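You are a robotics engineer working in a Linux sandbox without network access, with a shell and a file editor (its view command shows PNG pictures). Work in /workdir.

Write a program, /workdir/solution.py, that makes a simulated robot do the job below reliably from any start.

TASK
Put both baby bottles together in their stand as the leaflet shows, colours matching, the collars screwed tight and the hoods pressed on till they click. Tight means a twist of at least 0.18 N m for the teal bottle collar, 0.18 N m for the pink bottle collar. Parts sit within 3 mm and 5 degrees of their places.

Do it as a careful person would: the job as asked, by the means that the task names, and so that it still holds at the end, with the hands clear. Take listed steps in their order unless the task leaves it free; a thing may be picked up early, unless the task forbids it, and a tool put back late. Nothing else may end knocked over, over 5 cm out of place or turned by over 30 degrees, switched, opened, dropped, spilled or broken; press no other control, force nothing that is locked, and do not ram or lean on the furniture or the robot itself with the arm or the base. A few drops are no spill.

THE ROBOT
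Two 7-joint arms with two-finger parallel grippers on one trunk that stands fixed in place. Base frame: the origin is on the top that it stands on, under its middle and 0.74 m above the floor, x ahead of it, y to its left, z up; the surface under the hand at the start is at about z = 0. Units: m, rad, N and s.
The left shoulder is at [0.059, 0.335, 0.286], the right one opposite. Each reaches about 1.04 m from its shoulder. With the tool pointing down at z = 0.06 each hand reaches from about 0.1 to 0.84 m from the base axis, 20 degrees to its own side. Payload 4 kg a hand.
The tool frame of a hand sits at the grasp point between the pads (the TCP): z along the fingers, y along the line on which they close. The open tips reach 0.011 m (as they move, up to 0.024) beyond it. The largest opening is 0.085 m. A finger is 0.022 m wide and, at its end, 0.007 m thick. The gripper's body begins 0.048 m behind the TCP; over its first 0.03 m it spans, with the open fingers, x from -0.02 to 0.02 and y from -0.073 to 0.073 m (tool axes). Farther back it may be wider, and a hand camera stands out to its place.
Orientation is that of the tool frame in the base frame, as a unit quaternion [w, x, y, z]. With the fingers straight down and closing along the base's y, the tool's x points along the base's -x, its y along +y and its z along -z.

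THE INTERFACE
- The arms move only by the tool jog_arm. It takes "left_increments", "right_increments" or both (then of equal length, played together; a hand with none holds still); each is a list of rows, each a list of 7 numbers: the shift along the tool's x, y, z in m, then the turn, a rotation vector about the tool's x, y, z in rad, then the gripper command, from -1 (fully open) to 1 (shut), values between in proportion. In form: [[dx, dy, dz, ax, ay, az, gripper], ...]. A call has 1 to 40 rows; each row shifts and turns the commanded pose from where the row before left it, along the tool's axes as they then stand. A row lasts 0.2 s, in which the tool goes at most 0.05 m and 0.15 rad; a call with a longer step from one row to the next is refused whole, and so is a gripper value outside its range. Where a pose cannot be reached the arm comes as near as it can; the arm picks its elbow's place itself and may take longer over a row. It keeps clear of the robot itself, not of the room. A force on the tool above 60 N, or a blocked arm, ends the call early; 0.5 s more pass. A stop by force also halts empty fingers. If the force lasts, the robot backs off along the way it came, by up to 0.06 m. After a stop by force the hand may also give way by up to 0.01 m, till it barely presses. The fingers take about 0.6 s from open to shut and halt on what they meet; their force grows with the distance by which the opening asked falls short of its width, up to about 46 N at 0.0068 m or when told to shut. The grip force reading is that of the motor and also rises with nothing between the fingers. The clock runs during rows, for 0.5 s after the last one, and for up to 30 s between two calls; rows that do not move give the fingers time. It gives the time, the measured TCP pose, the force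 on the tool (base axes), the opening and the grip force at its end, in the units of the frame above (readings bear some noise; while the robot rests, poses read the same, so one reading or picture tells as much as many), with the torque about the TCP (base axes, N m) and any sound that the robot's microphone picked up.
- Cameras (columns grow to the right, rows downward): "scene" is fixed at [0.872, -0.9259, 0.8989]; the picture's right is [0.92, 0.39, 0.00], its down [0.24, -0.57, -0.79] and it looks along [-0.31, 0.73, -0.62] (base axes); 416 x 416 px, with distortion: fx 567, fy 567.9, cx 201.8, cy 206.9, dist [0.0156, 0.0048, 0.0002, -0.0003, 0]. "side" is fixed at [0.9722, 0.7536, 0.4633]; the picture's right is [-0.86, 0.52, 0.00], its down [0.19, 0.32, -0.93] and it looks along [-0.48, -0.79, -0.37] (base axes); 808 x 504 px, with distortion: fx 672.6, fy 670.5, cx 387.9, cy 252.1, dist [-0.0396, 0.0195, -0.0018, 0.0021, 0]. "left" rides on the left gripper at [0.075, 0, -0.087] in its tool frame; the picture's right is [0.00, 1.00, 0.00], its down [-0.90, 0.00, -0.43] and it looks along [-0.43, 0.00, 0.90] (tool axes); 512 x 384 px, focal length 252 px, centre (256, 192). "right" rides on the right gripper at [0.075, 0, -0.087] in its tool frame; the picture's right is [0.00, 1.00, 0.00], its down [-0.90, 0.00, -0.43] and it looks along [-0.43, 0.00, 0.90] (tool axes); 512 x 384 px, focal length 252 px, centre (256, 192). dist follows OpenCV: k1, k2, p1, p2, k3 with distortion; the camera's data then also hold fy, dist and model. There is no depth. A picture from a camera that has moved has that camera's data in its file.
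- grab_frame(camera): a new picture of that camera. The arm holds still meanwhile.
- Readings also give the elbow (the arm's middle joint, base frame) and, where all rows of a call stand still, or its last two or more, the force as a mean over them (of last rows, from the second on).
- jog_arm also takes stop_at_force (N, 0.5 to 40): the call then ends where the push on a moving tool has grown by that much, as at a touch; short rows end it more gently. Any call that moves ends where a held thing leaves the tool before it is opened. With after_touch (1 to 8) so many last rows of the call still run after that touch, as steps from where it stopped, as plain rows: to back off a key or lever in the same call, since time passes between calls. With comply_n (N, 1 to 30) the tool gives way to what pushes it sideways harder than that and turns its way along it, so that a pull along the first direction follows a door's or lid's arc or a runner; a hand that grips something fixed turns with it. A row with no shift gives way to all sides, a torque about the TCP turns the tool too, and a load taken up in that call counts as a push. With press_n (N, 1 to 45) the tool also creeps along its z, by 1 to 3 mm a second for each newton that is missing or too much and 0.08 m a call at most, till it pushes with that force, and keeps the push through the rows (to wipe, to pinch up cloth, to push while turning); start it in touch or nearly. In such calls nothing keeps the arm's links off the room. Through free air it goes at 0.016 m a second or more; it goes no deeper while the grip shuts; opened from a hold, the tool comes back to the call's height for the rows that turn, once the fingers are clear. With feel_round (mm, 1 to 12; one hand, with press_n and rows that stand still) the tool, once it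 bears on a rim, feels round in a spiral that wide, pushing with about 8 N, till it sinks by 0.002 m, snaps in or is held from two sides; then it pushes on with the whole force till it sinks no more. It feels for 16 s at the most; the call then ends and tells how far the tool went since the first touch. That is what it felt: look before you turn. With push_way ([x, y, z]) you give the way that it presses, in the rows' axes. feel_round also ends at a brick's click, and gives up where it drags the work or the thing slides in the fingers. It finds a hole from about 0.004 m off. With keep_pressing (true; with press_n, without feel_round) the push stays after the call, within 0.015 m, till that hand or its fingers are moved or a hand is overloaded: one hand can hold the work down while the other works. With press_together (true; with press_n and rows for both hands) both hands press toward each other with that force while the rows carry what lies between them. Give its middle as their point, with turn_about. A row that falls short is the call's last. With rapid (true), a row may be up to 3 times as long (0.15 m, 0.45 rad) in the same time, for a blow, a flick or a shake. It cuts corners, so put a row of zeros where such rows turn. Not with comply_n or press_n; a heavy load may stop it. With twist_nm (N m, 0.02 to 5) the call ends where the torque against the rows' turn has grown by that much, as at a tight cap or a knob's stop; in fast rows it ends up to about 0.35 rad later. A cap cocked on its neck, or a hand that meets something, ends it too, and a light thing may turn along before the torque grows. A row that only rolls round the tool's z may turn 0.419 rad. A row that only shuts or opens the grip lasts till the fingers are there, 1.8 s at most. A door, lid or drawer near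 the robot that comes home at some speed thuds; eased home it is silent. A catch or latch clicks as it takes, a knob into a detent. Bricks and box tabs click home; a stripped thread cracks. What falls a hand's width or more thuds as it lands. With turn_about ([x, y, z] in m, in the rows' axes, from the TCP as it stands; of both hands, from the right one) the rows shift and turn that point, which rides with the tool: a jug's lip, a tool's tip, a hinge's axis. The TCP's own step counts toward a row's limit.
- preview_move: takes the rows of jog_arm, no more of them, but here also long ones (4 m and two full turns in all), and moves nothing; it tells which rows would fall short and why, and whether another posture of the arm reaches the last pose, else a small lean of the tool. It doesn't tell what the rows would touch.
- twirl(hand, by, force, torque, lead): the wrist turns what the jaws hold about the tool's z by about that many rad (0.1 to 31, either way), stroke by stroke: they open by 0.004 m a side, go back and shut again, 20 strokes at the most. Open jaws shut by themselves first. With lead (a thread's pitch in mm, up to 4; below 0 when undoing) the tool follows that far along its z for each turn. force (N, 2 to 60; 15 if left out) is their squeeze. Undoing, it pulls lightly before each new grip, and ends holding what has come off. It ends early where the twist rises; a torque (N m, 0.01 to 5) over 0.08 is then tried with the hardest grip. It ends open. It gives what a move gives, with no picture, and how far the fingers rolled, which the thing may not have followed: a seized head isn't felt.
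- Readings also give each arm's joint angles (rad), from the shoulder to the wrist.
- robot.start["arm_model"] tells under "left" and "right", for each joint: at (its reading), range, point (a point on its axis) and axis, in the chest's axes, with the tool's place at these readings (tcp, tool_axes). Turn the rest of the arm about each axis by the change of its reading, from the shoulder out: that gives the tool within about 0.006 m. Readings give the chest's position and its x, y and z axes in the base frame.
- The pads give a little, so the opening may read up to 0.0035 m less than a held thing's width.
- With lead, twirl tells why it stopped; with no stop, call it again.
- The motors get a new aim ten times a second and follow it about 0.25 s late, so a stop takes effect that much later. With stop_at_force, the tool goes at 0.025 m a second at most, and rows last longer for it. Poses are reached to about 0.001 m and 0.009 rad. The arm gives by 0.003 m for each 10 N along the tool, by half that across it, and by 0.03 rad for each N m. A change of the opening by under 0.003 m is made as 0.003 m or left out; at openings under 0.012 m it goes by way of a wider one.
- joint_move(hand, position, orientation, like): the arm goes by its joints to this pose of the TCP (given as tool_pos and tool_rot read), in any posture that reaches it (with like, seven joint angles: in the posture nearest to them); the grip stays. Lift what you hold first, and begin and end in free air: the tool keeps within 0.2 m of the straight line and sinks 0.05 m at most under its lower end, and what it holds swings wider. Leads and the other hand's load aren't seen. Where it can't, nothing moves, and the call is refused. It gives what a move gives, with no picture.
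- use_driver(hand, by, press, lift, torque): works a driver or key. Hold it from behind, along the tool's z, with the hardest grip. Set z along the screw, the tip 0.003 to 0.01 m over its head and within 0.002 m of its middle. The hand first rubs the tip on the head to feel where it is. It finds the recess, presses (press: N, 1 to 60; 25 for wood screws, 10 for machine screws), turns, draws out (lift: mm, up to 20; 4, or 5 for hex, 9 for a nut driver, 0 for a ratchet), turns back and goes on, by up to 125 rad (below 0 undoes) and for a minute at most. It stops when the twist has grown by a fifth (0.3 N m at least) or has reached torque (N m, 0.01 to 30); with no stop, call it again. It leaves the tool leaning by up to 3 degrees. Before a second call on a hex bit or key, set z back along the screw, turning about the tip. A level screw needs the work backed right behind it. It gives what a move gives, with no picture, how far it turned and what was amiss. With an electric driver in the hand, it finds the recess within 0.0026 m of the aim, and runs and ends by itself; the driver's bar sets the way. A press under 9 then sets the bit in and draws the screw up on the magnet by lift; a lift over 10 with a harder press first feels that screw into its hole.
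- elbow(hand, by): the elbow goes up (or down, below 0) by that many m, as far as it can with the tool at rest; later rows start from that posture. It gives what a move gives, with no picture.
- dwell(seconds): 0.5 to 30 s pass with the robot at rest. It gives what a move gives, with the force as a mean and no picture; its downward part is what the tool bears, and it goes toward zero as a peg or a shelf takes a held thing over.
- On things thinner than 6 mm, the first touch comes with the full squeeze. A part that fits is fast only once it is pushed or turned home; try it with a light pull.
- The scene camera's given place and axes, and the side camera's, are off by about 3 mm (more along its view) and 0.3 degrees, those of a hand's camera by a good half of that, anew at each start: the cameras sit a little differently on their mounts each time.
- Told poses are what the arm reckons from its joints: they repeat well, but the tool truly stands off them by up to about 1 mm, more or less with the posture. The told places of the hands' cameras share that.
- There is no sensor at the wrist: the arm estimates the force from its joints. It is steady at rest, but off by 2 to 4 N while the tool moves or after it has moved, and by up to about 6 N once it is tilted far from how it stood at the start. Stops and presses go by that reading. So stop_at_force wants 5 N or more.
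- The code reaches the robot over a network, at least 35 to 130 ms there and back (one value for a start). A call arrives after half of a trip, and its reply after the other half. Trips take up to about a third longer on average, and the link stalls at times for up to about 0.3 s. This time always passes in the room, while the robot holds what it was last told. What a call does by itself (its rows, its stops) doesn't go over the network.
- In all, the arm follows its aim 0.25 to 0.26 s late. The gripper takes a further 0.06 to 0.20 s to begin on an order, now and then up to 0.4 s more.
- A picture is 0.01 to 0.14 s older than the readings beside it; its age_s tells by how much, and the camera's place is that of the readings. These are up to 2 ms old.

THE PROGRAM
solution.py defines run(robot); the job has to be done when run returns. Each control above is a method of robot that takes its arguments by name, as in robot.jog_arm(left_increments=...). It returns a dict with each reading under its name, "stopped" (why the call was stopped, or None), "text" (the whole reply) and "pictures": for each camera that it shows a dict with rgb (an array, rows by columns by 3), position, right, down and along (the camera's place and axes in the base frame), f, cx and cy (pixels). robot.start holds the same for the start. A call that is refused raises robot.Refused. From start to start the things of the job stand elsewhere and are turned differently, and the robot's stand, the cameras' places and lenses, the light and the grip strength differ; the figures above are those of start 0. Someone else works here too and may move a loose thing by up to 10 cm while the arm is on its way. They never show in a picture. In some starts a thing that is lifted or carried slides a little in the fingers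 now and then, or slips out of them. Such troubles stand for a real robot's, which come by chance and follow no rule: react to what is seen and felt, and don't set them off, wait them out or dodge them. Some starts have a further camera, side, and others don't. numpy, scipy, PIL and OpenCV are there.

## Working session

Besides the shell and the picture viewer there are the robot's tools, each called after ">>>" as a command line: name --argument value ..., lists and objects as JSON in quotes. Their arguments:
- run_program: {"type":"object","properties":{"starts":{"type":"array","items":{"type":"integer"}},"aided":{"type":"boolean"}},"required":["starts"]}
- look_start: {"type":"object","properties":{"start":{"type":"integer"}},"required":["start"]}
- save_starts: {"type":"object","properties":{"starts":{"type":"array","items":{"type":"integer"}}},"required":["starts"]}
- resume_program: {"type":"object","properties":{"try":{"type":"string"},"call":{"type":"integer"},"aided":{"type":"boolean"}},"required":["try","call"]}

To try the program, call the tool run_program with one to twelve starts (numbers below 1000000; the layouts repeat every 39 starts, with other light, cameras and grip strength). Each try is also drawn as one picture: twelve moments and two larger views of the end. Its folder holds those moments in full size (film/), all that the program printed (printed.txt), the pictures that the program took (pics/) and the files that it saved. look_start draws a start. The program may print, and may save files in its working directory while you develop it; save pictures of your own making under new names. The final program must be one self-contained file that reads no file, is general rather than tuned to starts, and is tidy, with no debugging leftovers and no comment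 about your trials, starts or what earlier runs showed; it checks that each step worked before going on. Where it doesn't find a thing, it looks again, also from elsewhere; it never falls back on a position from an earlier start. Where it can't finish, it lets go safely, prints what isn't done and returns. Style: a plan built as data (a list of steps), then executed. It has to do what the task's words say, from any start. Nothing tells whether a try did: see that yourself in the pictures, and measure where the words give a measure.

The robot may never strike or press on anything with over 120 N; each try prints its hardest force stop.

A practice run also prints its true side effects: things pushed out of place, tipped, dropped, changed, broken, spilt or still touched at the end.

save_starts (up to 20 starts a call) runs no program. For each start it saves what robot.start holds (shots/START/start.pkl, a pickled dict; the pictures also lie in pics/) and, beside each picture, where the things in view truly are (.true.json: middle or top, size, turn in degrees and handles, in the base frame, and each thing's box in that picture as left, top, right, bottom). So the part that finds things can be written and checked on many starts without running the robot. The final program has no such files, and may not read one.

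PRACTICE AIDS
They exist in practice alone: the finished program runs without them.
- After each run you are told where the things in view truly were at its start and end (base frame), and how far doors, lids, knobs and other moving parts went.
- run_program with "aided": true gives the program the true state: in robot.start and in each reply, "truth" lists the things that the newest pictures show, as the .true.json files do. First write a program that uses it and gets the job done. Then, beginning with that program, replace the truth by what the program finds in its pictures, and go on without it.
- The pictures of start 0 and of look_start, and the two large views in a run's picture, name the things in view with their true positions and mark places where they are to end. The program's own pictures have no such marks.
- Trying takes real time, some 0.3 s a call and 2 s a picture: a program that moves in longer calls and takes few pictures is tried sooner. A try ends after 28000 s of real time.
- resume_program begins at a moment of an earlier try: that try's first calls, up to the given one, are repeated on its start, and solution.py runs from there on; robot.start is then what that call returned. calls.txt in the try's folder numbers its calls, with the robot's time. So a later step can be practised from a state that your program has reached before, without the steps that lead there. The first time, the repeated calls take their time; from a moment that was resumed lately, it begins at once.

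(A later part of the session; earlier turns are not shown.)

```bash
cd /workdir && cat src/d_sight.py src/e_search.py
```

```text
# ---------------------------------------------------------------- pictures

def pinhole(local, focal, centre):
    return centre + focal * local[..., :2] / np.maximum(local[..., 2:], 1e-3)


class View:
    """One picture of a hand camera, with the tool's pose and the fingers masked out."""

    def __init__(self, picture, side, tool, width):
        self.side, self.rgb = side, picture["rgb"]
        axes = np.column_stack([picture[name] for name in ("right", "down", "along")])
        self.told = frame(picture["position"], Rotation.from_matrix(axes).as_matrix())
        self.remount(np.zeros(6))
        self.focal = picture["f"]
        self.centre = np.array([picture["cx"], picture["cy"]]) - 0.5
        self.open, self.maps = np.ones(self.rgb.shape[:2], np.float32), {}
        self.hide(finger_slabs(width), tool)

    def hide(self, solids, pose):
        covered = np.zeros(self.open.shape, np.uint8)
        for corners in solids:
            fill_hull(covered, self.project(carry(pose, corners)))
        self.open *= 1 - cv2.dilate(covered, np.ones((7, 7), np.uint8))

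    def remount(self, mount):
        self.mount, self.camera = mount, self.told @ frame(mount[:3], turn(mount[3:]))
        return self

    def project(self, points):
        return pinhole(carry(inverse(self.camera), points), self.focal, self.centre)

    def develop(self, balance):
        """Split the picture into tint, coolness and brightness."""
        smooth = cv2.GaussianBlur(np.float32(self.rgb), (0, 0), 0.8)
        self.maps = dict(zip(("tint", "cool", "light"), balance.split(smooth)))
        self.maps["gloom"] = -5 * np.minimum(self.maps["light"], 1.0)
        return self

    def remoteness(self, name):
        """How far each pixel is from a colour; about 1 where it stops passing for it."""
        if name not in self.maps:
            colour, maps = COLOURS[name], self.maps
            gaps = [(maps["tint"] - np.clip(maps["tint"], *colour.tint)) / colour.leeway[0],
                    (maps["cool"] - np.clip(maps["cool"], *colour.cool)) / colour.leeway[1],
                    np.maximum(1 - maps["light"] / colour.least_light, 0) / 0.25]
            self.maps[name] = np.minimum(np.sqrt(sum(gap ** 2 for gap in gaps)), 5)
        return self.maps[name]


def likeness(remoteness):
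    return 1 / (1 + remoteness ** 4)


def fill_hull(image, pixels):
    cv2.fillConvexPoly(image, cv2.convexHull(np.int32(np.clip(pixels, -4e3, 4e3).round())), 1)


def sample(image, pixels):
    flat = np.float32(pixels).reshape(-1, 2)
    grid = np.resize(flat, (len(flat) // 1024 + 1, 1024, 2))
    values = cv2.remap(image, grid, None, cv2.INTER_LINEAR)
    return values.ravel()[:len(flat)].reshape(pixels.shape[:-1])


class Balance:
    """One camera's white balance: paper is to be grey, and the table to have no tint."""

    def __init__(self, views):
        table = np.mgrid[0.35:0.64:0.005, -0.35:0.35:0.005, 0:1].reshape(3, -1).T
        seen = []
        for view in views:
            pixels = view.project(table)
            columns, rows = pixels[sample(view.open, pixels) > 0.99].astype(int).T
            seen.append(np.log(view.rgb[rows, columns] + 1.0))
        seen = np.vstack(seen)
        level = seen.mean(axis=1, keepdims=True)
        self.wood = np.exp(np.median(seen - level, axis=0) + np.median(level))
        self.gains = np.array([1.39, 1.11, 0.7]) / self.wood
        colours = np.vstack([cv2.blur(view.rgb, (5, 5))[view.open > 0][::7] for view in views])
        tint, cool, light = self.split(colours)
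        pale = (np.abs(tint + 0.025) < 0.02) & (np.abs(cool - 0.01) < 0.1) & (light > 0.6)
        if pale.sum() > 200:
            pale &= cool > np.percentile(cool[pale], 85) - 0.04
            self.gains = 1 / np.median(colours[pale], axis=0)

    def split(self, colours):
        def hue(values):
            red, green, blue = np.moveaxis(np.float32(values * self.gains), -1, 0)
            total = red + green + blue + 0.01
            return (red - green + 0.465 * (blue - green)) / total, (blue - green) / total, total

        (tint, cool, total), (wood_tint, _, wood_total) = hue(colours), hue(self.wood)
        return tint - np.float32(wood_tint), cool, total / np.float32(wood_total)


# ---------------------------------------------------------------- fitting outlines

@dataclass
class Trace:
    """Points of a thing that should lie on an edge in one picture."""
    points: np.ndarray
    pixels: np.ndarray
    normals: np.ndarray
    colour: str
    hollow: bool = False

    def only(self, keep):
        return Trace(self.points[keep], self.pixels[keep], self.normals[keep],
                     self.colour, self.hollow)


def quarter_turned(tangents):
    return tangents[:, ::-1] * [1, -1] / (np.linalg.norm(tangents, axis=1)[:, None] + 1e-9)


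def within(hull, pixels):
    normals = quarter_turned(np.roll(hull, -1, axis=0) - hull)
    return (pixels @ normals.T - (hull * normals).sum(axis=1)).max(axis=1) < 0.5


def silhouette(thing, pose, view):
    """The rim of each solid as a camera sees it, less what the other solids cover."""
    hulls, rims = [], []
    for solid in thing.solids:
        points = carry(pose, solid)
        pixels = view.project(points)
        order = cv2.convexHull(np.float32(pixels), returnPoints=False).ravel()
        hulls.append(pixels[order])
        loop = np.r_[order, order[0]]
        sides = np.diff(pixels[loop], axis=0)
        run = np.r_[0, np.cumsum(np.linalg.norm(sides, axis=1))]
        stops = np.arange(0, run[-1], max(3.0, run[-1] / 80))
        side = np.searchsorted(run, stops, "right") - 1
        part = ((stops - run[side]) / (run[side + 1] - run[side]))[:, None]
        rims.append(Trace(points[loop[side]] * (1 - part) + points[loop[side + 1]] * part,
                          pixels[loop[side]] + sides[side] * part,
                          quarter_turned(sides[side]), thing.colour))
    for rim, own in zip(rims, hulls):
        covered = [within(hull, rim.pixels + rim.normals) for hull in hulls if hull is not own]
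        yield rim.only(~np.any(covered, axis=0)) if covered else rim


def traces(thing, pose, view):
    yield from silhouette(thing, pose, view)
    for border in thing.borders:
        points, facing = carry(pose, border.points), border.facing @ pose[:3, :3].T
        rays = view.camera[:3, 3] - points
        pixels = view.project(points)
        along = np.cross(border.outward @ pose[:3, :3].T, facing)
        normals = quarter_turned(view.project(points + along * MM) - pixels)
        faces = (rays * facing).sum(axis=1) > 0.2 * np.linalg.norm(rays, axis=1)
        yield Trace(points, pixels, normals, border.colour, border.hollow).only(faces)


def find_edges(trace, view, span):
    """How far along its normal each point's edge lies, in pixels, and how clear it is."""
    steps = np.arange(-span - 2, span + 3)
    pixels = trace.pixels[:, None] + trace.normals[:, None] * steps[:, None]
    remote = sample(view.remoteness(trace.colour), pixels)
    signal = sample(view.maps["gloom"], pixels) if trace.hollow else remote
    rise = signal[:, 3:-1] - signal[:, 1:-3] + 0.5 * (signal[:, 4:] - signal[:, :-4])
    clarity = np.tanh(np.maximum(rise, 0) / 1.5) * sample(view.open, pixels)[:, 2:-2]
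    clarity *= likeness(np.minimum(remote[:, :-4], remote[:, 1:-3]))
    peaks = (rise[:, 1:-1] >= rise[:, :-2]) & (rise[:, 1:-1] > rise[:, 2:])
    merit = clarity[:, 1:-1] * peaks * np.exp(-0.5 * (steps[3:-3] / span) ** 2)
    rows, best = np.arange(len(merit)), merit.argmax(axis=1) + 1
    before, at, after = (rise[rows, best + shift] for shift in (-1, 0, 1))
    fraction = np.clip(0.5 * (after - before) / np.maximum(2 * at - before - after, 1e-6), -1, 1)
    return best - span + fraction, clarity[rows, best] * peaks[rows, best - 1]


def cover_of(view, others, thing, pose):
    """The pixels where something else stands in front of a thing."""
    cover = np.zeros(view.open.shape, np.uint8)
    eye = view.camera[:3, 3]
    distance = np.linalg.norm(thing.middle_at(pose) - eye)
    for other in others:
        if other is not thing and np.linalg.norm(other.middle - eye) < distance:
            for solid in other.solids:
                fill_hull(cover, view.project(carry(other.pose, solid)))
    return view.open * (1 - cv2.dilate(cover, np.ones((5, 5), np.uint8)))


def measure(thing, pose, view, visible, span):
    """The visible points of a thing, their normals, and the offset and clarity of their edges."""
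    found = [(np.empty((0, 3)), np.empty((0, 2)), np.empty(0), np.empty(0))]
    for trace in traces(thing, pose, view):
        seen = sample(visible, trace.pixels) > 0.99
        trace = trace.only(seen & thing.shown(pose, trace.points))
        if len(trace.points):
            found.append((trace.points, trace.normals, *find_edges(trace, view, span)))
    return [np.concatenate(column) for column in zip(*found)]


def slopes(view, points, normals, pivot):
    """Pixels along each normal for a shift of the points, and for a turn about the pivot."""
    local = carry(inverse(view.camera), points)
    depth = np.maximum(local[:, 2:], 1e-3)
    pull = np.c_[normals, -(normals * local[:, :2]).sum(axis=1) / depth[:, 0]]
    pull = (view.focal * pull / depth) @ view.camera[:3, :3].T
    return np.c_[pull, np.cross(points - pivot, pull)]


def evidence(thing, pose, view, visible, span, pivot):
    """The normal equations of one view for a thing's motion, and how many points met an edge.

    The view itself may be a little out of place, and may show edges a little swollen.
    """
    points, normals, offsets, clarity = measure(thing, pose, view, visible, span)
    rows = slopes(view, points, normals, pivot)
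    rows = np.c_[rows, rows[:, :3] * 0.6 * MM, np.full(len(rows), 0.6)]
    weights = clarity / (1 + (3 * offsets / span) ** 2)
    full, pull = rows.T @ (rows * weights[:, None]), rows.T @ (weights * offsets)
    excuse = full[:6, 6:] @ np.linalg.inv(full[6:, 6:] + np.eye(4))
    return (full[:6, :6] - excuse @ full[6:, :6], pull[:6] - excuse @ pull[6:],
            np.array([clarity @ (np.abs(offsets) < 2), len(offsets)]))


def in_view(view, thing, pose):
    points = np.vstack(thing.solids + [border.points for border in thing.borders])[::5]
    return sample(view.open, view.project(carry(pose, points))).mean() > 0.15


@dataclass
class Fit:
    """A pose, the share of the outline that met an edge, and how many points that was."""
    pose: np.ndarray
    support: float
    points: float


def fit(thing, start, views, spread, others=(), spans=(10, 8, 6, 4, 3, 3), axes=np.eye(3),
        riders=()):
    """Draw a thing's outline onto the edges, within a spread along and about the given axes.

    Riders are parts that sit on it; they move along, and their outlines count too.
    """
    members = [(thing, start)] + [(rider, rider.pose) for rider in riders]
    sightings = [(member, pose, view, cover_of(view, others, member, pose))
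                 for member, pose in members for view in views if in_view(view, member, pose)]
    basis = np.kron(np.eye(2), axes)
    stiffness = basis @ np.diag(1 / np.square(spread)) @ basis.T
    centre, motion, met, count = thing.middle_at(start), np.eye(4), 0, 0
    for span in spans if sightings else ():
        pivot = carry(motion, centre)
        terms = [evidence(member, motion @ pose, view, visible, span, pivot)
                 for member, pose, view, visible in sightings]
        matrix, vector, (met, count) = (sum(column) for column in zip(*terms))
        moved = np.r_[pivot - centre, turn_vector(motion[:3, :3])]
        step = np.linalg.solve(matrix + stiffness, vector - stiffness @ moved)
        motion = frame(pivot + step[:3], turn(step[3:])) @ frame(-pivot) @ motion
    return Fit(motion @ start, met / max(count, 1), met)


def mount_error(views, things, spreads):
    """How one camera sits off its told place, from things seen with the hand turned about."""
    matrix = np.diag(1 / np.square([0.001, 0.001, 0.002, 0.002, 0.002, 0.003]))
    vector = -matrix @ views[0].mount
    for thing, spread in zip(things, spreads):
        joint, pull = np.diag(np.r_[1 / np.square(spread), np.zeros(6)]), np.zeros(12)
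        for view in views:
            if in_view(view, thing, thing.pose):
                visible = cover_of(view, things, thing, thing.pose)
                block, push, _ = evidence(thing, thing.pose, view, visible, 4, thing.middle)
                axes = view.camera[:3, :3]
                lever = np.cross(axes.T, thing.middle - view.camera[:3, 3]).T
                link = np.c_[np.eye(6), -np.block([[axes, lever], [0 * axes, axes]])]
                joint, pull = joint + link.T @ block @ link, pull + link.T @ push
        excuse = joint[6:, :6] @ np.linalg.inv(joint[:6, :6])
        matrix = matrix + joint[6:, 6:] - excuse @ joint[:6, 6:]
        vector = vector + pull[6:] - excuse @ pull[:6]
    return views[0].mount + np.linalg.solve(matrix, vector)
# ---------------------------------------------------------------- searching

CELL, LAYER = 0.005, 0.006
FREE = (0.01, 0.01, 0.004, 0.3, 0.3, 0.3)
RESTING = (0.01, 0.01, 0.0007, 0.1, 0.1, 0.1)
LEVEL = (0.01, 0.01, 0.0003, 0.002, 0.002, 0.2)
RESTING_TILTS = {"bottle": (90, 55), "vent": (77,), "nipple": (112,), "collar": (90,),
                 "hood": (96,)}


class Volume:
    """The space over the table, each cell with the colours that the views show there."""

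    def __init__(self, views, low=(0.0, -0.7), high=(1.0, 0.7)):
        self.views, self.low, self.shares, self.forgetful = views, np.array(low), {}, False
        cells = np.mgrid[0:0.11:LAYER, low[0]:high[0]:CELL, low[1]:high[1]:CELL]
        self.cells = np.float32(np.stack([cells[1], cells[2], cells[0]], axis=-1))
        self.pixels = [np.float32(view.project(self.cells)) for view in views]
        self.seen = sum(sample(view.open, pixels) for view, pixels in zip(views, self.pixels))

    def share(self, colour):
        if colour not in self.shares:
            votes = sum(sample(likeness(view.remoteness(colour)) * view.open, pixels)
                        for view, pixels in zip(self.views, self.pixels))
            self.shares[colour] = votes / (self.seen + 0.5)
        return self.shares[colour]

    def forget(self, cells):
        self.seen = np.where(cells, 1e3, self.seen)
        self.shares, self.forgetful = {}, True

    def mean_share(self, colour, points):
        """For every place on the table, the mean share of a colour at points set down there."""
        share = self.share(colour)
        total = np.zeros(share.shape[1:], np.float32)
        steps = np.round(points / [CELL, CELL, LAYER]).astype(int)
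        steps = steps[steps[:, 2] < len(share)]
        rows, columns = total.shape
        for x, y, z in steps:
            total[max(-x, 0):rows - max(x, 0), max(-y, 0):columns - max(y, 0)] += \
                share[max(z, 0), max(x, 0):rows + min(x, 0), max(y, 0):columns + min(y, 0)]
        return total / max(len(steps), 1)


def probes(thing, pose):
    """By colour, points that should show it and points round about that should not."""
    groups = {}
    if thing.solids:
        levels = np.vstack([np.linspace(solid[0], solid[-1], 2 + int(np.ptp(solid[:, 1]) / 0.02))
                            for solid in thing.profile]) / MM
        groups[thing.colour] = [[circle(0.7 * r, z)[::6] for r, z in levels],
                                [circle(r + 14, z)[::6] for r, z in levels]]
    for border in thing.borders:
        if border.hollow and (pose[:3, :3] @ border.facing[0])[2] < 0.5:
            continue
        inside, outside = groups.setdefault(border.colour, [[], []])
        inside.append((border.points - 0.003 * border.outward)[::2])
        outside.append((border.points + 0.014 * border.outward)[::2])
    for colour, sides in groups.items():
        sides = [carry(pose, np.vstack(points)) for points in sides]
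        yield colour, *(points[thing.shown(pose, points)] for points in sides)


def resting_poses(thing):
    """The ways in which a thing may rest, with its middle over the origin."""
    if not thing.solids:
        return [frame(rotation=turn(UP * yaw)) for yaw in np.radians(np.arange(0, 360, 4))]
    axes = [UP, -UP] + [np.sin(tilt) * spoke + np.cos(tilt) * UP for spoke in SPOKES[::2]
                        for tilt in np.radians(RESTING_TILTS[thing.kind])]
    poses = [standing(-axis * thing.height / 2, axis) for axis in axes]
    return [shifted(pose, UP * ((VENT_IN_HOLDER if thing.is_holstered(pose) else 0.005)
                                - thing.lowest_at(pose))) for pose in poses]


def guesses(thing, volume, count, others):
    """The likeliest poses of a thing by colour alone, no two of them alike."""
    found, taken = [], np.zeros(volume.cells.shape[1:3], bool)
    for other in others:
        if other is not thing and other.solids and thing.solids:
            gaps = np.linalg.norm(volume.cells[0, ..., :2] - other.middle[:2], axis=-1)
            taken |= gaps < other.radius + 0.4 * thing.radius
    for pose in resting_poses(thing):
        scores = np.prod([np.maximum(volume.mean_share(colour, inside)
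                                     - 0.7 * volume.mean_share(colour, outside), 0)
                          + 0.08 * (colour != thing.colour and bool(thing.solids))
                          for colour, inside, outside in probes(thing, pose)], axis=0)
        scores[taken] = 0
        for _ in range(3):
            x, y = np.unravel_index(scores.argmax(), scores.shape)
            found.append((scores[x, y], shifted(pose, volume.cells[0, x, y])))
            scores[max(x - 8, 0):x + 9, max(y - 8, 0):y + 9] = 0
    kept, axis = [], 2 if thing.solids else 0
    for score, pose in sorted(found, key=lambda entry: -entry[0]):
        near = [other for _, other in kept
                if np.linalg.norm(thing.middle_at(pose) - thing.middle_at(other)) < 0.04]
        alike = any(angle_between(pose[:3, axis], other[:3, axis]) < 0.55 for other in near)
        if score > 0 and len(kept) < count and len(near) < 4 and not alike:
            kept.append((score, pose))
    return kept


def grounded(thing, pose):
    """The nearest pose in which a part truly rests, and how freely it may leave that pose."""
    if not thing.solids:
        return frame(pose[:3, 3] * [1, 1, 0], turn(turn_vector(pose[:3, :3]) * UP)), LEVEL
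    floors = np.array([VENT_IN_HOLDER] if thing.is_holstered(pose) else [0, BOARD_TOP])
    if thing.lowest_at(pose) > floors.max() + 0.01:
        return pose, FREE
    spread, axis = RESTING, pose[:3, 2]
    if thing.is_holstered(pose) or abs(axis[2]) > np.cos(np.radians(4)):
        axis = UP * np.sign(axis[2])
        pose, spread = standing(thing.middle_at(pose) - axis * thing.height / 2, axis), LEVEL
    return shifted(pose, UP * min(floors - thing.lowest_at(pose), key=abs)), spread


def rest(thing, start, views, others=()):
    """Fit a thing that lies or stands about, beginning from a rough pose."""
    loose = fit(thing, start, views, FREE if thing.solids else LEVEL, others)
    pose, spread = grounded(thing, loose.pose)
    return fit(thing, pose, views, spread, others, spans=(4, 3, 3))


def search(thing, volume, others):
    """The best fit of a thing anywhere in a volume that no other part takes up, or None."""
    best, best_merit = None, 0
    for score, pose in guesses(thing, volume, 12, others):
        if 0.8 * score ** 0.5 < best_merit:
            break
        found = rest(thing, pose, volume.views, others)
        upright = not thing.solids or found.pose[2, 2] > 0.8
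        merit = found.support * score ** 0.5 * (1.0 if upright else 0.85)
        if found.support > 0.4 and found.points > 25 and merit > best_merit:
            best, best_merit = found, merit
    return best
```

```bash
cd /workdir && cat src/f_arm.py src/g_scene.py
```

```text
# ---------------------------------------------------------------- the arms

class Setback(Exception):
    """Something went wrong that a fresh look and another try may mend."""


class Chain:
    """The kinematics of one arm, to foresee where its joints and links will go."""

    def __init__(self, model, chest):
        self.zero = np.array(model["at"])
        self.limits = np.array(model["range"])
        self.points = carry(chest, model["point"])
        self.axes = np.array([unit(axis) for axis in model["axis"]]) @ chest[:3, :3].T
        self.tool = chest @ frame(model["tcp"], np.array(model["tool_axes"]).T)

    def forward(self, joints):
        """The tool's pose, and a point on and the direction of each joint's axis."""
        moved, points, axes = np.eye(4), np.empty((7, 3)), np.empty((7, 3))
        for i, change in enumerate(joints - self.zero):
            points[i], axes[i] = carry(moved, self.points[i]), moved[:3, :3] @ self.axes[i]
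            rotation = turn(self.axes[i] * change)
            moved = moved @ frame(self.points[i] - rotation @ self.points[i], rotation)
        return moved @ self.tool, points, axes

    def follow(self, joints, poses):
        """The joint angles along a path, or None where the arm can't keep to it."""
        least_slack, trail = np.minimum(0.15, self.slack(joints) - 0.03), [joints]
        for pose in poses:
            for _ in range(6):
                tool, points, axes = self.forward(joints)
                spin = cv2.Rodrigues(pose[:3, :3] @ tool[:3, :3].T)[0].ravel()
                error = np.r_[pose[:3, 3] - tool[:3, 3], spin]
                if np.abs(error).max() < 0.002:
                    break
                jacobian = np.vstack([np.cross(axes, tool[:3, 3] - points).T, axes.T])
                step = np.linalg.solve(jacobian @ jacobian.T + 1e-4 * np.eye(6), error)
                joints = joints + jacobian.T @ step
            else:
                return None
            if (self.slack(joints) < least_slack).any() or np.abs(joints - trail[-1]).max() > 0.6:
                return None
            trail.append(joints)
        return trail[1:]

    def slack(self, joints):
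        """How far each joint is from the nearer end of its range."""
        return np.minimum(joints - self.limits[:, 0], self.limits[:, 1] - joints)

    def link_balls(self, joints):
        """Balls that cover the arm from its shoulder to its wrist."""
        shoulder, elbow, wrist = self.forward(joints)[1][[1, 3, 5]]
        points = np.vstack([np.linspace(shoulder, elbow, 8), np.linspace(elbow, wrist, 7)])
        return np.c_[points, np.full(len(points), 0.06)]


def glide(start, goal, laps=0, stride=0.045):
    """Poses one row apart from start to goal; laps adds full turns about the vertical."""
    (yaw, lean), (last_yaw, last_lean) = yaw_and_lean(start), yaw_and_lean(goal)
    spin = wrapped(last_yaw - yaw) + 2 * np.pi * laps
    shift, sway = goal[:3, 3] - start[:3, 3], np.linalg.norm(last_lean - lean)
    rotation = np.hypot(spin, sway) + 0.5 * min(abs(spin), sway)
    count = max(1, int(np.ceil(max(np.linalg.norm(shift) / stride, rotation / 0.14))))
    return [tool_pose(start[:3, 3] + shift * s, yaw + spin * s, lean + (last_lean - lean) * s)
            for s in np.arange(1, count + 1) / count]


def rolled(start, angle, pace):
    """Poses one row apart that turn a tool about its own z."""
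    count = max(1, int(np.ceil(abs(angle) / pace)))
    return [start @ frame(rotation=turn(UP * angle * (i + 1) / count)) for i in range(count)]


class Arm:
    """One arm: its latest readings, and the part that it holds with its pose in the tool."""

    def __init__(self, rig, side):
        self.rig, self.side, self.outward = rig, side, 1 if side == "left" else -1
        start = rig.robot.start
        chest = frame(start["chest position"], np.array(start["chest axes"]).T)
        self.chain = Chain(start["arm_model"][side], chest)
        self.shoulder = self.chain.points[1]
        self.asked, self.load, self.seat = FULL_OPENING, None, None

    def reading(self, name):
        return np.array(self.rig.reply[f"{self.side}_{name}"])

    @property
    def pose(self):
        w, x, y, z = self.reading("tool_rot")
        return frame(self.reading("tool_pos"), Rotation.from_quat([x, y, z, w]).as_matrix())

    @property
    def yaw(self):
        return yaw_and_lean(self.pose)[0]

    @property
    def width(self):
        return float(self.reading("grip_width"))

    @property
    def joints(self):
        return self.reading("joint angles")

    def is_gripping(self, force=1.0):
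        return self.width > 0.011 and self.reading("grasp_force") > force

    def rows(self, poses):
        grip = float(np.clip(1 - 2 * self.asked / FULL_OPENING, -1, 1))
        steps = [inverse(before) @ after for before, after in zip([self.pose] + poses, poses)]
        return [[*map(float, step[:3, 3]), *map(float, turn_vector(step[:3, :3])), grip]
                for step in steps]

    def play(self, poses, **options):
        return self.rig.play({self: poses}, **options)

    def move(self, poses):
        self.rig.move({self: poses})

    def open_to(self, width):
        self.asked = min(width, FULL_OPENING)
        self.play([self.pose])

    def raise_elbow(self):
        """Undo the elbow's drift to one side, with the tool at rest."""
        if abs(self.joints[2]) > 0.5:
            self.rig.reply = self.rig.robot.elbow(hand=self.side, by=0.3)

    def unload(self):
        """Stop counting on the part in the fingers; it has to be looked for."""
        part, self.load = self.load, None
        part.state = "lost"
        part.squash(1.0)
        return part

    def follow_load(self):
        if self.load:
            self.load.pose = self.pose @ self.seat
            if not self.is_gripping():
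                raise Setback(f"the {self.unload().name} slipped out of the fingers")

    def feel_towards(self, goal, stride=0.004):
        """Go straight on till something is touched; returns how far short of the goal that was."""
        for force in (6, 7):
            stopped = self.play(glide(self.pose, goal, stride=stride), stop_at_force=force)
            short = float(np.linalg.norm(goal[:3, 3] - self.pose[:3, 3]))
            if not stopped or short < 0.015:
                break
        return short


class Rig:
    """The robot's two arms behind one stream of replies."""

    def __init__(self, robot):
        self.robot, self.reply = robot, robot.start
        self.arms = [Arm(self, side) for side in ("left", "right")]

    def other(self, arm):
        return self.arms[1 - self.arms.index(arm)]

    def play(self, paths, **options):
        """Take arms through their poses together; returns why that stopped, or None."""
        count = max(len(poses) for poses in paths.values())
        paths = {arm: poses + poses[-1:] * (count - len(poses)) for arm, poses in paths.items()}
        for first in range(0, count, 40):
            parts = {arm: poses[first:first + 40] for arm, poses in paths.items()}
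            rows = {f"{arm.side}_increments": arm.rows(poses) for arm, poses in parts.items()}
            self.reply = self.robot.jog_arm(**rows, **options)
            for arm in paths:
                arm.follow_load()
            if self.reply["stopped"]:
                return self.reply["stopped"]
            for arm, poses in parts.items():
                miss = inverse(arm.pose) @ poses[-1]
                astray = np.linalg.norm(miss[:3, 3]) > 0.012 and "press_n" not in options
                if astray or np.linalg.norm(turn_vector(miss[:3, :3])) > 0.1:
                    return f"the {arm.side} arm fell short"
        return None

    def move(self, paths):
        """Take arms through free air, and let them settle."""
        stopped = self.play({arm: poses + poses[-1:] for arm, poses in paths.items()})
        if stopped:
            raise Setback(stopped)
# ---------------------------------------------------------------- the scene

FAR = 0.05
CLUTTER_TOP = 0.1
ROBOT_POSTS = [(0.0, 0.0, 0.04, 0.3), (0.06, 0.33, 0.05, 0.25), (0.06, -0.33, 0.05, 0.25)]


class Scene:
    """Where everything on the table is believed to be."""

    def __init__(self):
        self.leaflet, self.stand = make_leaflet(), make_stand()
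        self.parts = {(kind, hue): make_part(kind, hue) for kind in PROFILES for hue in HUES}
        self.holders, self.bumps, self.ghosts = {}, [], []
        self.clutter = None

    def located(self):
        """The parts that stand or lie at a known place."""
        return [part for part in self.parts.values()
                if part.pose is not None and part.state not in ("lost", "held")]

    def stack(self, hue):
        return [part for part in self.located() if part.hue == hue and part.in_place]

    def place_of(self, part):
        """The pose that a part has when it sits in the stand."""
        tight = part.kind == "collar" and part.state == "fastened"
        height = TIGHT_COLLAR if tight else SEATS[part.kind].home
        return standing(carry(self.stand.pose, [HOLE_OFFSET[part.hue], 0, height]))

    def put(self, thing, pose):
        """Take note of where a loose thing is, and of what goes with it."""
        thing.pose, thing.state = pose, "loose"
        if thing is self.stand:
            for part in self.located():
                if part.in_place:
                    part.pose = self.place_of(part)
        elif thing.is_holstered(pose) and abs(pose[2, 3] - VENT_IN_HOLDER) < 0.005:
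            self.holders[thing] = (*pose[:2, 3], 0.029, HOLDER_TOP)

    def sort_twins(self):
        """Vents and nipples are alike; each goes with the hue whose parts are nearer."""
        for kind in ("vent", "nipple"):
            twins = [self.parts[kind, hue] for hue in HUES]
            lean = [np.mean([np.linalg.norm(part.middle - twin.middle) * HOLE_OFFSET[part.hue]
                             for part in self.located() if part.kind not in ("vent", "nipple")])
                    if twin.pose is not None else 0 for twin in twins]
            if lean[0] > lean[1]:
                twins[0].pose, twins[1].pose = twins[1].pose, twins[0].pose

    def map_clutter(self, volume):
        """Take for clutter whatever isn't wood at a hand's height, and isn't a known thing."""
        level = round(0.066 / LAYER)
        cells = volume.cells[level]
        filled = (volume.share("wood")[level] < 0.15) & (volume.seen[level] > 1.5)
        filled &= self.gap(cells) > 0.02
        filled = cv2.morphologyEx(np.uint8(filled), cv2.MORPH_OPEN, np.ones((3, 3), np.uint8))
        self.clutter = volume.low, CELL * cv2.distanceTransform(1 - filled, cv2.DIST_L2, 5)

    def clutter_gap(self, points):
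        low, distances = self.clutter
        sideways = sample(distances, ((points[..., :2] - low) / CELL)[..., ::-1])
        return box_gap(sideways - CELL, points[..., 2] - CLUTTER_TOP)

    def gap(self, points, without=None):
        """How far points are from the table and all that is known on it, up to FAR."""
        gaps = np.minimum(points[..., 2] + 0.001, FAR)
        for x, y, radius, top in ROBOT_POSTS + self.bumps + list(self.holders.values()):
            sideways = np.hypot(points[..., 0] - x, points[..., 1] - y) - radius
            gaps = np.minimum(gaps, np.maximum(sideways, points[..., 2] - top))
        for thing in [self.leaflet, self.stand] + self.located():
            if thing is not without and thing.pose is not None:
                extent = thing.height / 2 + thing.radius if thing.solids else 0.32
                near = np.square(points - thing.middle).sum(axis=-1) < (extent + FAR) ** 2
                gaps[near] = np.minimum(gaps[near], thing.gap(points[near]))
        return gaps
```

```bash
cd /workdir && cat src/h_planner.py src/i_eyes.py
```

```text
# ---------------------------------------------------------------- planning moves

CAMERA = np.array([0.075, 0.0, -0.087])
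SAFE_FLOOR = 0.115
STANDOFF = 0.055
SLANTS = np.radians([0, 12, -12, 24, -24, 36, -36, 46, -46, 56, -56, 66, -66])
YAWS = np.radians(np.arange(0, 360, 15))


@dataclass
class Move:
    """Where an arm is to work, how the part sits in the tool there, and the path to near it."""
    arm: Arm
    pose: np.ndarray
    seat: np.ndarray
    path: list


def holds(part):
    """Ways to hold a part, each a cost and the tool's pose in the part's frame.

    A slanted tool is set so that the lower corner of its pads is at the fingertip height.
    """
    grip = GRIPS[part.kind]
    for rank, tips in enumerate(grip.tips):
        for slant in SLANTS:
            sine, cosine = np.sin(slant), np.cos(slant)
            aside, back = 0.006 * sine, 0.003 + 0.009 * sine ** 2
            height = tips + (0.011 - abs(aside)) * abs(sine) + back * cosine
            hold = tool_pose(UP * height, 0, [0, slant, 0])
            hold = hold @ frame([aside, 0, back - reach(grip.width)])
            if part.gap(carry(part.pose @ hold, lattice(finger_slabs(0)[-1], 0.01))).min() > 0.002:
                yield 0.15 * rank + 0.3 * bool(slant) + slant ** 2, hold


def opening_for(part):
    return GRIPS[part.kind].width + 0.02


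def upright_tool(seat, foot, yaw):
    """The tool's pose that stands a part, held at seat, upright on a given foot."""
    lean = swing(tool_pose(foot, yaw)[:3, :3] @ seat[:3, 2], UP)
    pose = tool_pose(foot, yaw, lean)
    return shifted(pose, -pose[:3, :3] @ seat[:3, 3])


def easy_yaw(arm, point):
    """The yaw that leaves the wrist's last joint near the middle of its range."""
    x, y, _ = point - arm.shoulder
    return np.arctan2(y, x) + np.pi


def strain(arm, pose):
    """A cost for an awkward tool pose; endless where the wrist is out of the arm's range."""
    wrist = backed(pose, 0.31)[:3, 3] - arm.shoulder
    if not 0.27 < np.linalg.norm(wrist) < 0.72 or pose[2, 2] > -0.3:
        return np.inf
    yaw, lean = yaw_and_lean(pose)
    nearby = np.linalg.norm((arm.pose - pose)[:2, 3]) < 0.16
    turns = np.abs(wrapped(yaw - np.array([easy_yaw(arm, pose[:3, 3]), arm.yaw])))
    return turns @ [0.1, 0.15 * nearby] + lean @ lean


class Planner:
    """Finds tool poses and paths that an arm can reach and that are clear of the scene."""

    def __init__(self, rig, scene):
        self.rig, self.scene = rig, scene

    @staticmethod
    def balls(arm):
        """Balls that cover a hand and its load, in the tool's frame."""
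        balls = hand_balls(max(arm.width, arm.asked))
        if arm.load:
            points = carry(arm.seat, np.vstack(arm.load.solids)[::3])
            balls = np.vstack([balls, np.c_[points, np.full(len(points), 0.002)]])
        return balls

    def room(self, arm, poses, balls, without=None):
        """The least room that balls in the tool's frame have in any of some poses."""
        points = np.array([carry(pose, balls[:, :3]) for pose in poses])
        return (self.gap(arm, points, without) - balls[:, 3]).min()

    def gap(self, arm, points, without=None):
        other, gaps = self.rig.other(arm), self.scene.gap(points, without)
        hand = carry(other.pose, [(0.02, 0, z) for z in (-0.24, -0.17, -0.1, -0.03)])
        balls = np.vstack([other.chain.link_balls(other.joints), np.c_[hand, np.full(4, 0.09)]])
        apart = cdist(points.reshape(-1, 3), balls[:, :3]) - balls[:, 3]
        return np.minimum(gaps, apart.min(axis=1).reshape(gaps.shape))

    def crowding(self, arm, poses, balls, without=None):
        """A cost for working close to things, to clutter or to the boards; endless in touch."""
        room = self.room(arm, poses, balls, without)
        points = carry(poses[0], balls[:, :3])
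        clutter = (self.scene.clutter_gap(points) - balls[:, 3]).min()
        low = max(BOARD_TOP + 0.003 - points[:, 2].min(), 0)
        return (np.inf if room < -0.002 else
                40 * max(0.012 - room, 0) + np.clip(80 * (0.008 - clutter), 0, 1.5) + 30 * low)

    def can_follow(self, arm, joints, path):
        trail = arm.chain.follow(joints, path)
        if trail is None:
            return False
        links = np.vstack([arm.chain.link_balls(joints)[3:] for joints in trail[::2] + trail[-1:]])
        return self.gap(arm, links[:, :3]).min() > FAR - 1e-6

    def route(self, arm, goal, onward=()):
        """A path to a goal, over the top of things, after which the arm can go onward; or None."""
        start, balls = arm.pose, self.balls(arm)
        wanted = min(0.015, self.room(arm, [start, goal], balls) - 0.002)
        step = inverse(start) @ goal
        near = np.linalg.norm(step[:3, 3]) < 0.12 and np.trace(step[:3, :3]) > 2.9
        for floor in [0.0] * bool(near) + [SAFE_FLOOR, 0.18, 0.29]:
            first, second = (shifted(pose, UP * max(floor - carry(pose, balls[:, :3])[:, 2].min(), 0))
                             for pose in (start, goal))
            for across in sorted((glide(first, second, laps) for laps in (0, 1, -1)), key=len):
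                path = glide(start, first) + across + glide(second, goal)
                if (self.can_follow(arm, arm.joints, path + list(onward))
                        and self.room(arm, path, balls) > wanted):
                    return path
        return None

    def reach_any(self, arm, goals, purpose):
        """A path to the first of some goals that is clear and within reach."""
        balls = self.balls(arm)
        for goal in goals:
            if strain(arm, goal) < np.inf and self.room(arm, [goal], balls) > 0.012:
                path = self.route(arm, goal)
                if path:
                    return path
        raise Setback(f"the {arm.side} arm has no way to {purpose}")

    def viewpoint(self, arm, point, yaw, side):
        """A path to where the camera sees a point from one side, past the fingers."""
        outward = unit(np.cross(-UP, point - arm.shoulder))
        ray, points = unit([-0.15, 0.42 * side, 1]), self.balls(arm)[:, :3]
        goals = []
        for lean, turned, distance in product((0, 0.4, -0.4), (0, 0.8, -0.8, 1.6, -1.6, np.pi),
                                              (0.2, 0.24, 0.28, 0.33, 0.4)):
            pose = tool_pose((0, 0, 0), yaw + turned, outward * lean)
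            pose = shifted(pose, point - carry(pose, CAMERA + ray * distance))
            if carry(pose, points)[:, 2].min() > SAFE_FLOOR:
                goals.append(pose)
        return self.reach_any(arm, goals, "look")

    def parking(self, arm):
        spot = np.array([0.38, 0.46 * arm.outward, 0.34])
        goals = [tool_pose(spot, easy_yaw(arm, spot) + yaw) for yaw in (0, 1, -1, 2, -2, np.pi)]
        return self.reach_any(arm, goals, "stand back")

    def grasp(self, part, arms):
        """The best grasp of a part from which it can be stood in its place."""
        width = GRIPS[part.kind].width
        wide, shut = hand_balls(opening_for(part)), hand_balls(width)
        options = []
        for (cost, hold), yaw, (rank, arm) in product(holds(part), YAWS, enumerate(arms)):
            pose = part.pose @ frame(rotation=turn(UP * yaw)) @ hold
            cost += 0.6 * rank + strain(arm, pose)
            options.append((cost, len(options), False, Move(arm, pose, inverse(hold), [])))
        heapq.heapify(options)
        while options and options[0][0] < np.inf:
            cost, index, weighed, move = heapq.heappop(options)
            arm, pose, start = move.arm, move.pose, backed(move.pose, STANDOFF)
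            if not weighed:
                cost += self.crowding(arm, glide(start, pose, stride=0.02)[::-1], wide, part)
                cost += 0 if self.room(arm, [pose], shut, part) > -0.002 else np.inf
                heapq.heappush(options, (cost, index, True, move))
                continue
            onward = glide(start, pose) + glide(pose, shifted(pose, UP * 0.1))
            move.path = self.route(arm, start, onward)
            if move.path and self.placements(arm, part, move.seat, self.scene.place_of(part)):
                return move
        raise Setback(f"there is no way to take the {part.name}")

    def placements(self, arm, part, seat, place):
        """Tool poses that stand a part in a place with room to let go, the best first."""
        wide, options = hand_balls(opening_for(part)), []
        for yaw in YAWS:
            pose = upright_tool(seat, place[:3, 3], yaw)
            cost = strain(arm, pose)
            if cost < np.inf:
                poses = [pose, shifted(pose, UP * 0.03), backed(pose, 0.03)]
                options.append((cost + self.crowding(arm, poses, wide, part), pose))
        return [pose for cost, pose in sorted(options, key=lambda o: o[0]) if cost < np.inf]

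    def placement(self, arm, place):
        """How to bring a held part to its place, with a path to where it hangs clear over it."""
        part = arm.load
        seat = SEATS[part.kind]
        for pose in self.placements(arm, part, arm.seat, place):
            start = shifted(pose, UP * (seat.clear - seat.home))
            path = self.route(arm, start, glide(start, pose) + glide(pose, backed(pose, STANDOFF)))
            if path:
                return Move(arm, pose, arm.seat, path)
        raise Setback(f"there is no way to set the {part.name} in")
# ---------------------------------------------------------------- looking

# Stations of the survey: how far ahead, how far to the arm's own side, and the tool's yaw.
SURVEYS = (
    ((0.42, 0.24, 0.0), (0.60, 0.24, 0.0), (0.55, 0.24, 1.6), (0.54, 0.24, 3.1), (0.36, 0.24, 3.1)),
    ((0.30, 0.36, 3.1), (0.45, 0.42, 4.2), (0.62, 0.36, 3.1), (0.62, 0.18, 1.6), (0.36, 0.18, 1.6)),
)
SURVEY_HEIGHT = 0.33
SEARCH_ORDER = ("collar", "hood", "bottle", "vent", "nipple")
HELD_FAST = (0.0003, 0.0003, 0.0003, 0.005, 0.005, 0.005)
HELD_LOOSELY = (0.004, 0.0006, 0.004, 0.03, 0.12, 0.01)
SLIDES = ((0, 0, 0), (0, 0, 0.007), (0, 0, 0.014), (0.006, 0, 0.003), (-0.006, 0, 0.003))
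IN_STAND = (0.002, 0.002, 0.0005, 0.02, 0.02, 0.02)


class Eyes:
    """The hand cameras, and what they tell about the scene."""

    def __init__(self, rig, scene, planner):
        self.rig, self.scene, self.planner = rig, scene, planner
        self.mounts, self.balances = {arm.side: np.zeros(6) for arm in rig.arms}, {}

    def look(self, arm):
        """A new view; a part in the fingers is measured in it, and then masked out."""
        picture = self.rig.robot.grab_frame(camera=arm.side)["pictures"][arm.side]
        view = View(picture, arm.side, arm.pose, arm.width).remount(self.mounts[arm.side])
        if arm.side in self.balances:
            view.develop(self.balances[arm.side])
        if arm.load:
            self.measure_load(arm, view)
            view.hide(arm.load.solids, arm.load.pose)
        return view

    @staticmethod
    def measure_load(arm, view):
        """Notice whether a held part gives to the pads, and whether it has slid between them."""
        part, tool, axes = arm.load, arm.pose, arm.pose[:3, :3]

        def as_held(factor):
            part.squash(factor)
            return fit(part, part.pose, [view], HELD_FAST, spans=(4, 3, 3), axes=axes).support

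        unmoved = as_held(max((1.0, min(arm.width / GRIPS[part.kind].width, 1.0)), key=as_held))
        starts = [shifted(part.pose, axes @ slide) for slide in SLIDES]
        best = max((fit(part, start, [view], HELD_LOOSELY, axes=axes) for start in starts),
                   key=lambda found: found.support)
        ends = np.array([UP * 0.0, UP * part.height])
        moved = np.linalg.norm(carry(best.pose, ends) - carry(part.pose, ends), axis=1).max()
        if moved > 0.003 and best.support > max(unmoved + 0.1, 0.35):
            part.pose, arm.seat = best.pose, inverse(tool) @ best.pose

    def look_round(self, arm, point, yaw):
        """Views of a point from both sides, the nearer side first."""
        across = tool_pose(point, yaw)[:3, 1] @ (point - arm.pose[:3, 3])
        views = []
        for side in (1, -1) if across > 0 else (-1, 1):
            arm.move(self.planner.viewpoint(arm, point, yaw, side))
            views.append(self.look(arm))
        return views

    def sweep(self, stations):
        """Views of the whole table, taken with both arms."""
        views = []
        for ahead, aside, yaw in stations:
            paths = {}
            for arm in self.rig.arms:
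                goals = [tool_pose((ahead, aside * arm.outward, SURVEY_HEIGHT + rise),
                                   (yaw + turned) * arm.outward)
                         for turned, rise in product((0, 0.5, -0.5, 1.5, -1.5), (0, 0.08))]
                paths[arm] = self.planner.reach_any(arm, goals, "survey the table")
            self.rig.move(paths)
            views += [self.look(arm) for arm in self.rig.arms]
        return views

    def survey(self):
        """Find everything, and settle the cameras' colours and mounts on the way."""
        scene, views = self.scene, []
        things = [scene.leaflet, scene.stand] + [scene.parts[kind, hue]
                                                 for kind in SEARCH_ORDER for hue in HUES]
        for stations in SURVEYS:
            views += self.sweep(stations)
            for side in self.mounts:
                own = [view for view in views if view.side == side]
                self.balances[side] = Balance(own)
                for view in own:
                    view.develop(self.balances[side])
            volume = Volume(views)
            for thing in things:
                if thing.pose is None:
                    self.search(thing, volume)
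            if all(thing.pose is not None for thing in things):
                break
        scene.holders.clear()
        scene.sort_twins()
        self.calibrate(views, [thing for thing in things if thing.pose is not None])
        scene.map_clutter(Volume(views))

    def calibrate(self, views, things):
        marks = [thing for thing in things if thing is not self.scene.leaflet]
        for _ in range(2):
            for side in self.mounts:
                own = [view for view in views if view.side == side]
                spreads = [grounded(thing, thing.pose)[1] for thing in marks]
                self.mounts[side] = mount_error(own, marks, spreads)
                for view in own:
                    view.remount(self.mounts[side])
            for thing in things:
                self.scene.put(thing, rest(thing, thing.pose, views, self.scene.located()).pose)

    def search(self, thing, volume):
        leaflet = self.scene.leaflet
        if leaflet.pose is not None and not volume.forgetful:
            volume.forget(leaflet.gap(volume.cells) < 0.008)
        found = search(thing, volume, self.scene.located() + self.scene.ghosts)
        if found:
            self.scene.put(thing, found.pose)
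        return bool(found)

    def find(self, arm, thing):
        """Look for a lost thing round where it was last seen, then all over the table."""
        views = []
        if thing.pose is not None:
            spot = thing.middle * [1, 1, 0]
            for yaw in easy_yaw(arm, spot) + np.array([-0.8, 0.8]):
                views += self.look_round(arm, spot + UP * 0.1, yaw)
            if self.search(thing, Volume(views, spot[:2] - 0.2, spot[:2] + 0.2)):
                return
        for stations in SURVEYS:
            views += self.sweep(stations)
            if self.search(thing, Volume(views)):
                return
        raise Setback(f"the {thing.name} is nowhere to be seen")

    def confirm(self, thing, views):
        """Fit a loose thing anew; it counts as lost unless the newest view shows it there."""
        others = self.scene.located()
        found = rest(thing, thing.pose, views, others)
        newest = fit(thing, found.pose, views[-1:], RESTING, others, spans=(3,))
        if min(found.support, newest.support) < 0.3:
            thing.state = "lost"
            raise Setback(f"the {thing.name} isn't where it was")
        self.scene.put(thing, found.pose)

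    def sight_stack(self, arm, hue, views):
        """Where the top of a stack, or its empty hole, is: as an offset from its due place."""
        scene = self.scene
        try:
            self.confirm(scene.stand, views)
        except Setback:
            self.find(arm, scene.stand)
            raise
        stack = scene.stack(hue)
        if not stack:
            return np.zeros(3)
        found = fit(stack[0], stack[0].pose, views, IN_STAND, scene.located(), riders=stack[1:])
        top = stack[-1].middle
        return (carry(found.pose @ inverse(stack[0].pose), top) - top) * [1, 1, 0]

    def check_seat(self, arm, part):
        """Whether a part is seen to sit in its place; if not, it counts as loose or lost."""
        place = self.scene.place_of(part)
        views = self.look_round(arm, part.middle_at(place), arm.yaw)
        part.pose, part.state = place, "seated"
        found = fit(part, place, views, FREE, self.scene.located())
        x, y, z = part.middle_at(found.pose) - part.middle
        if found.support < 0.3:
            part.state = "lost"
        elif np.hypot(x, y) > 0.007 or abs(z) > 0.005 or found.pose[2, 2] < np.cos(0.17):
            self.scene.put(part, found.pose)
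        return part.in_place
```

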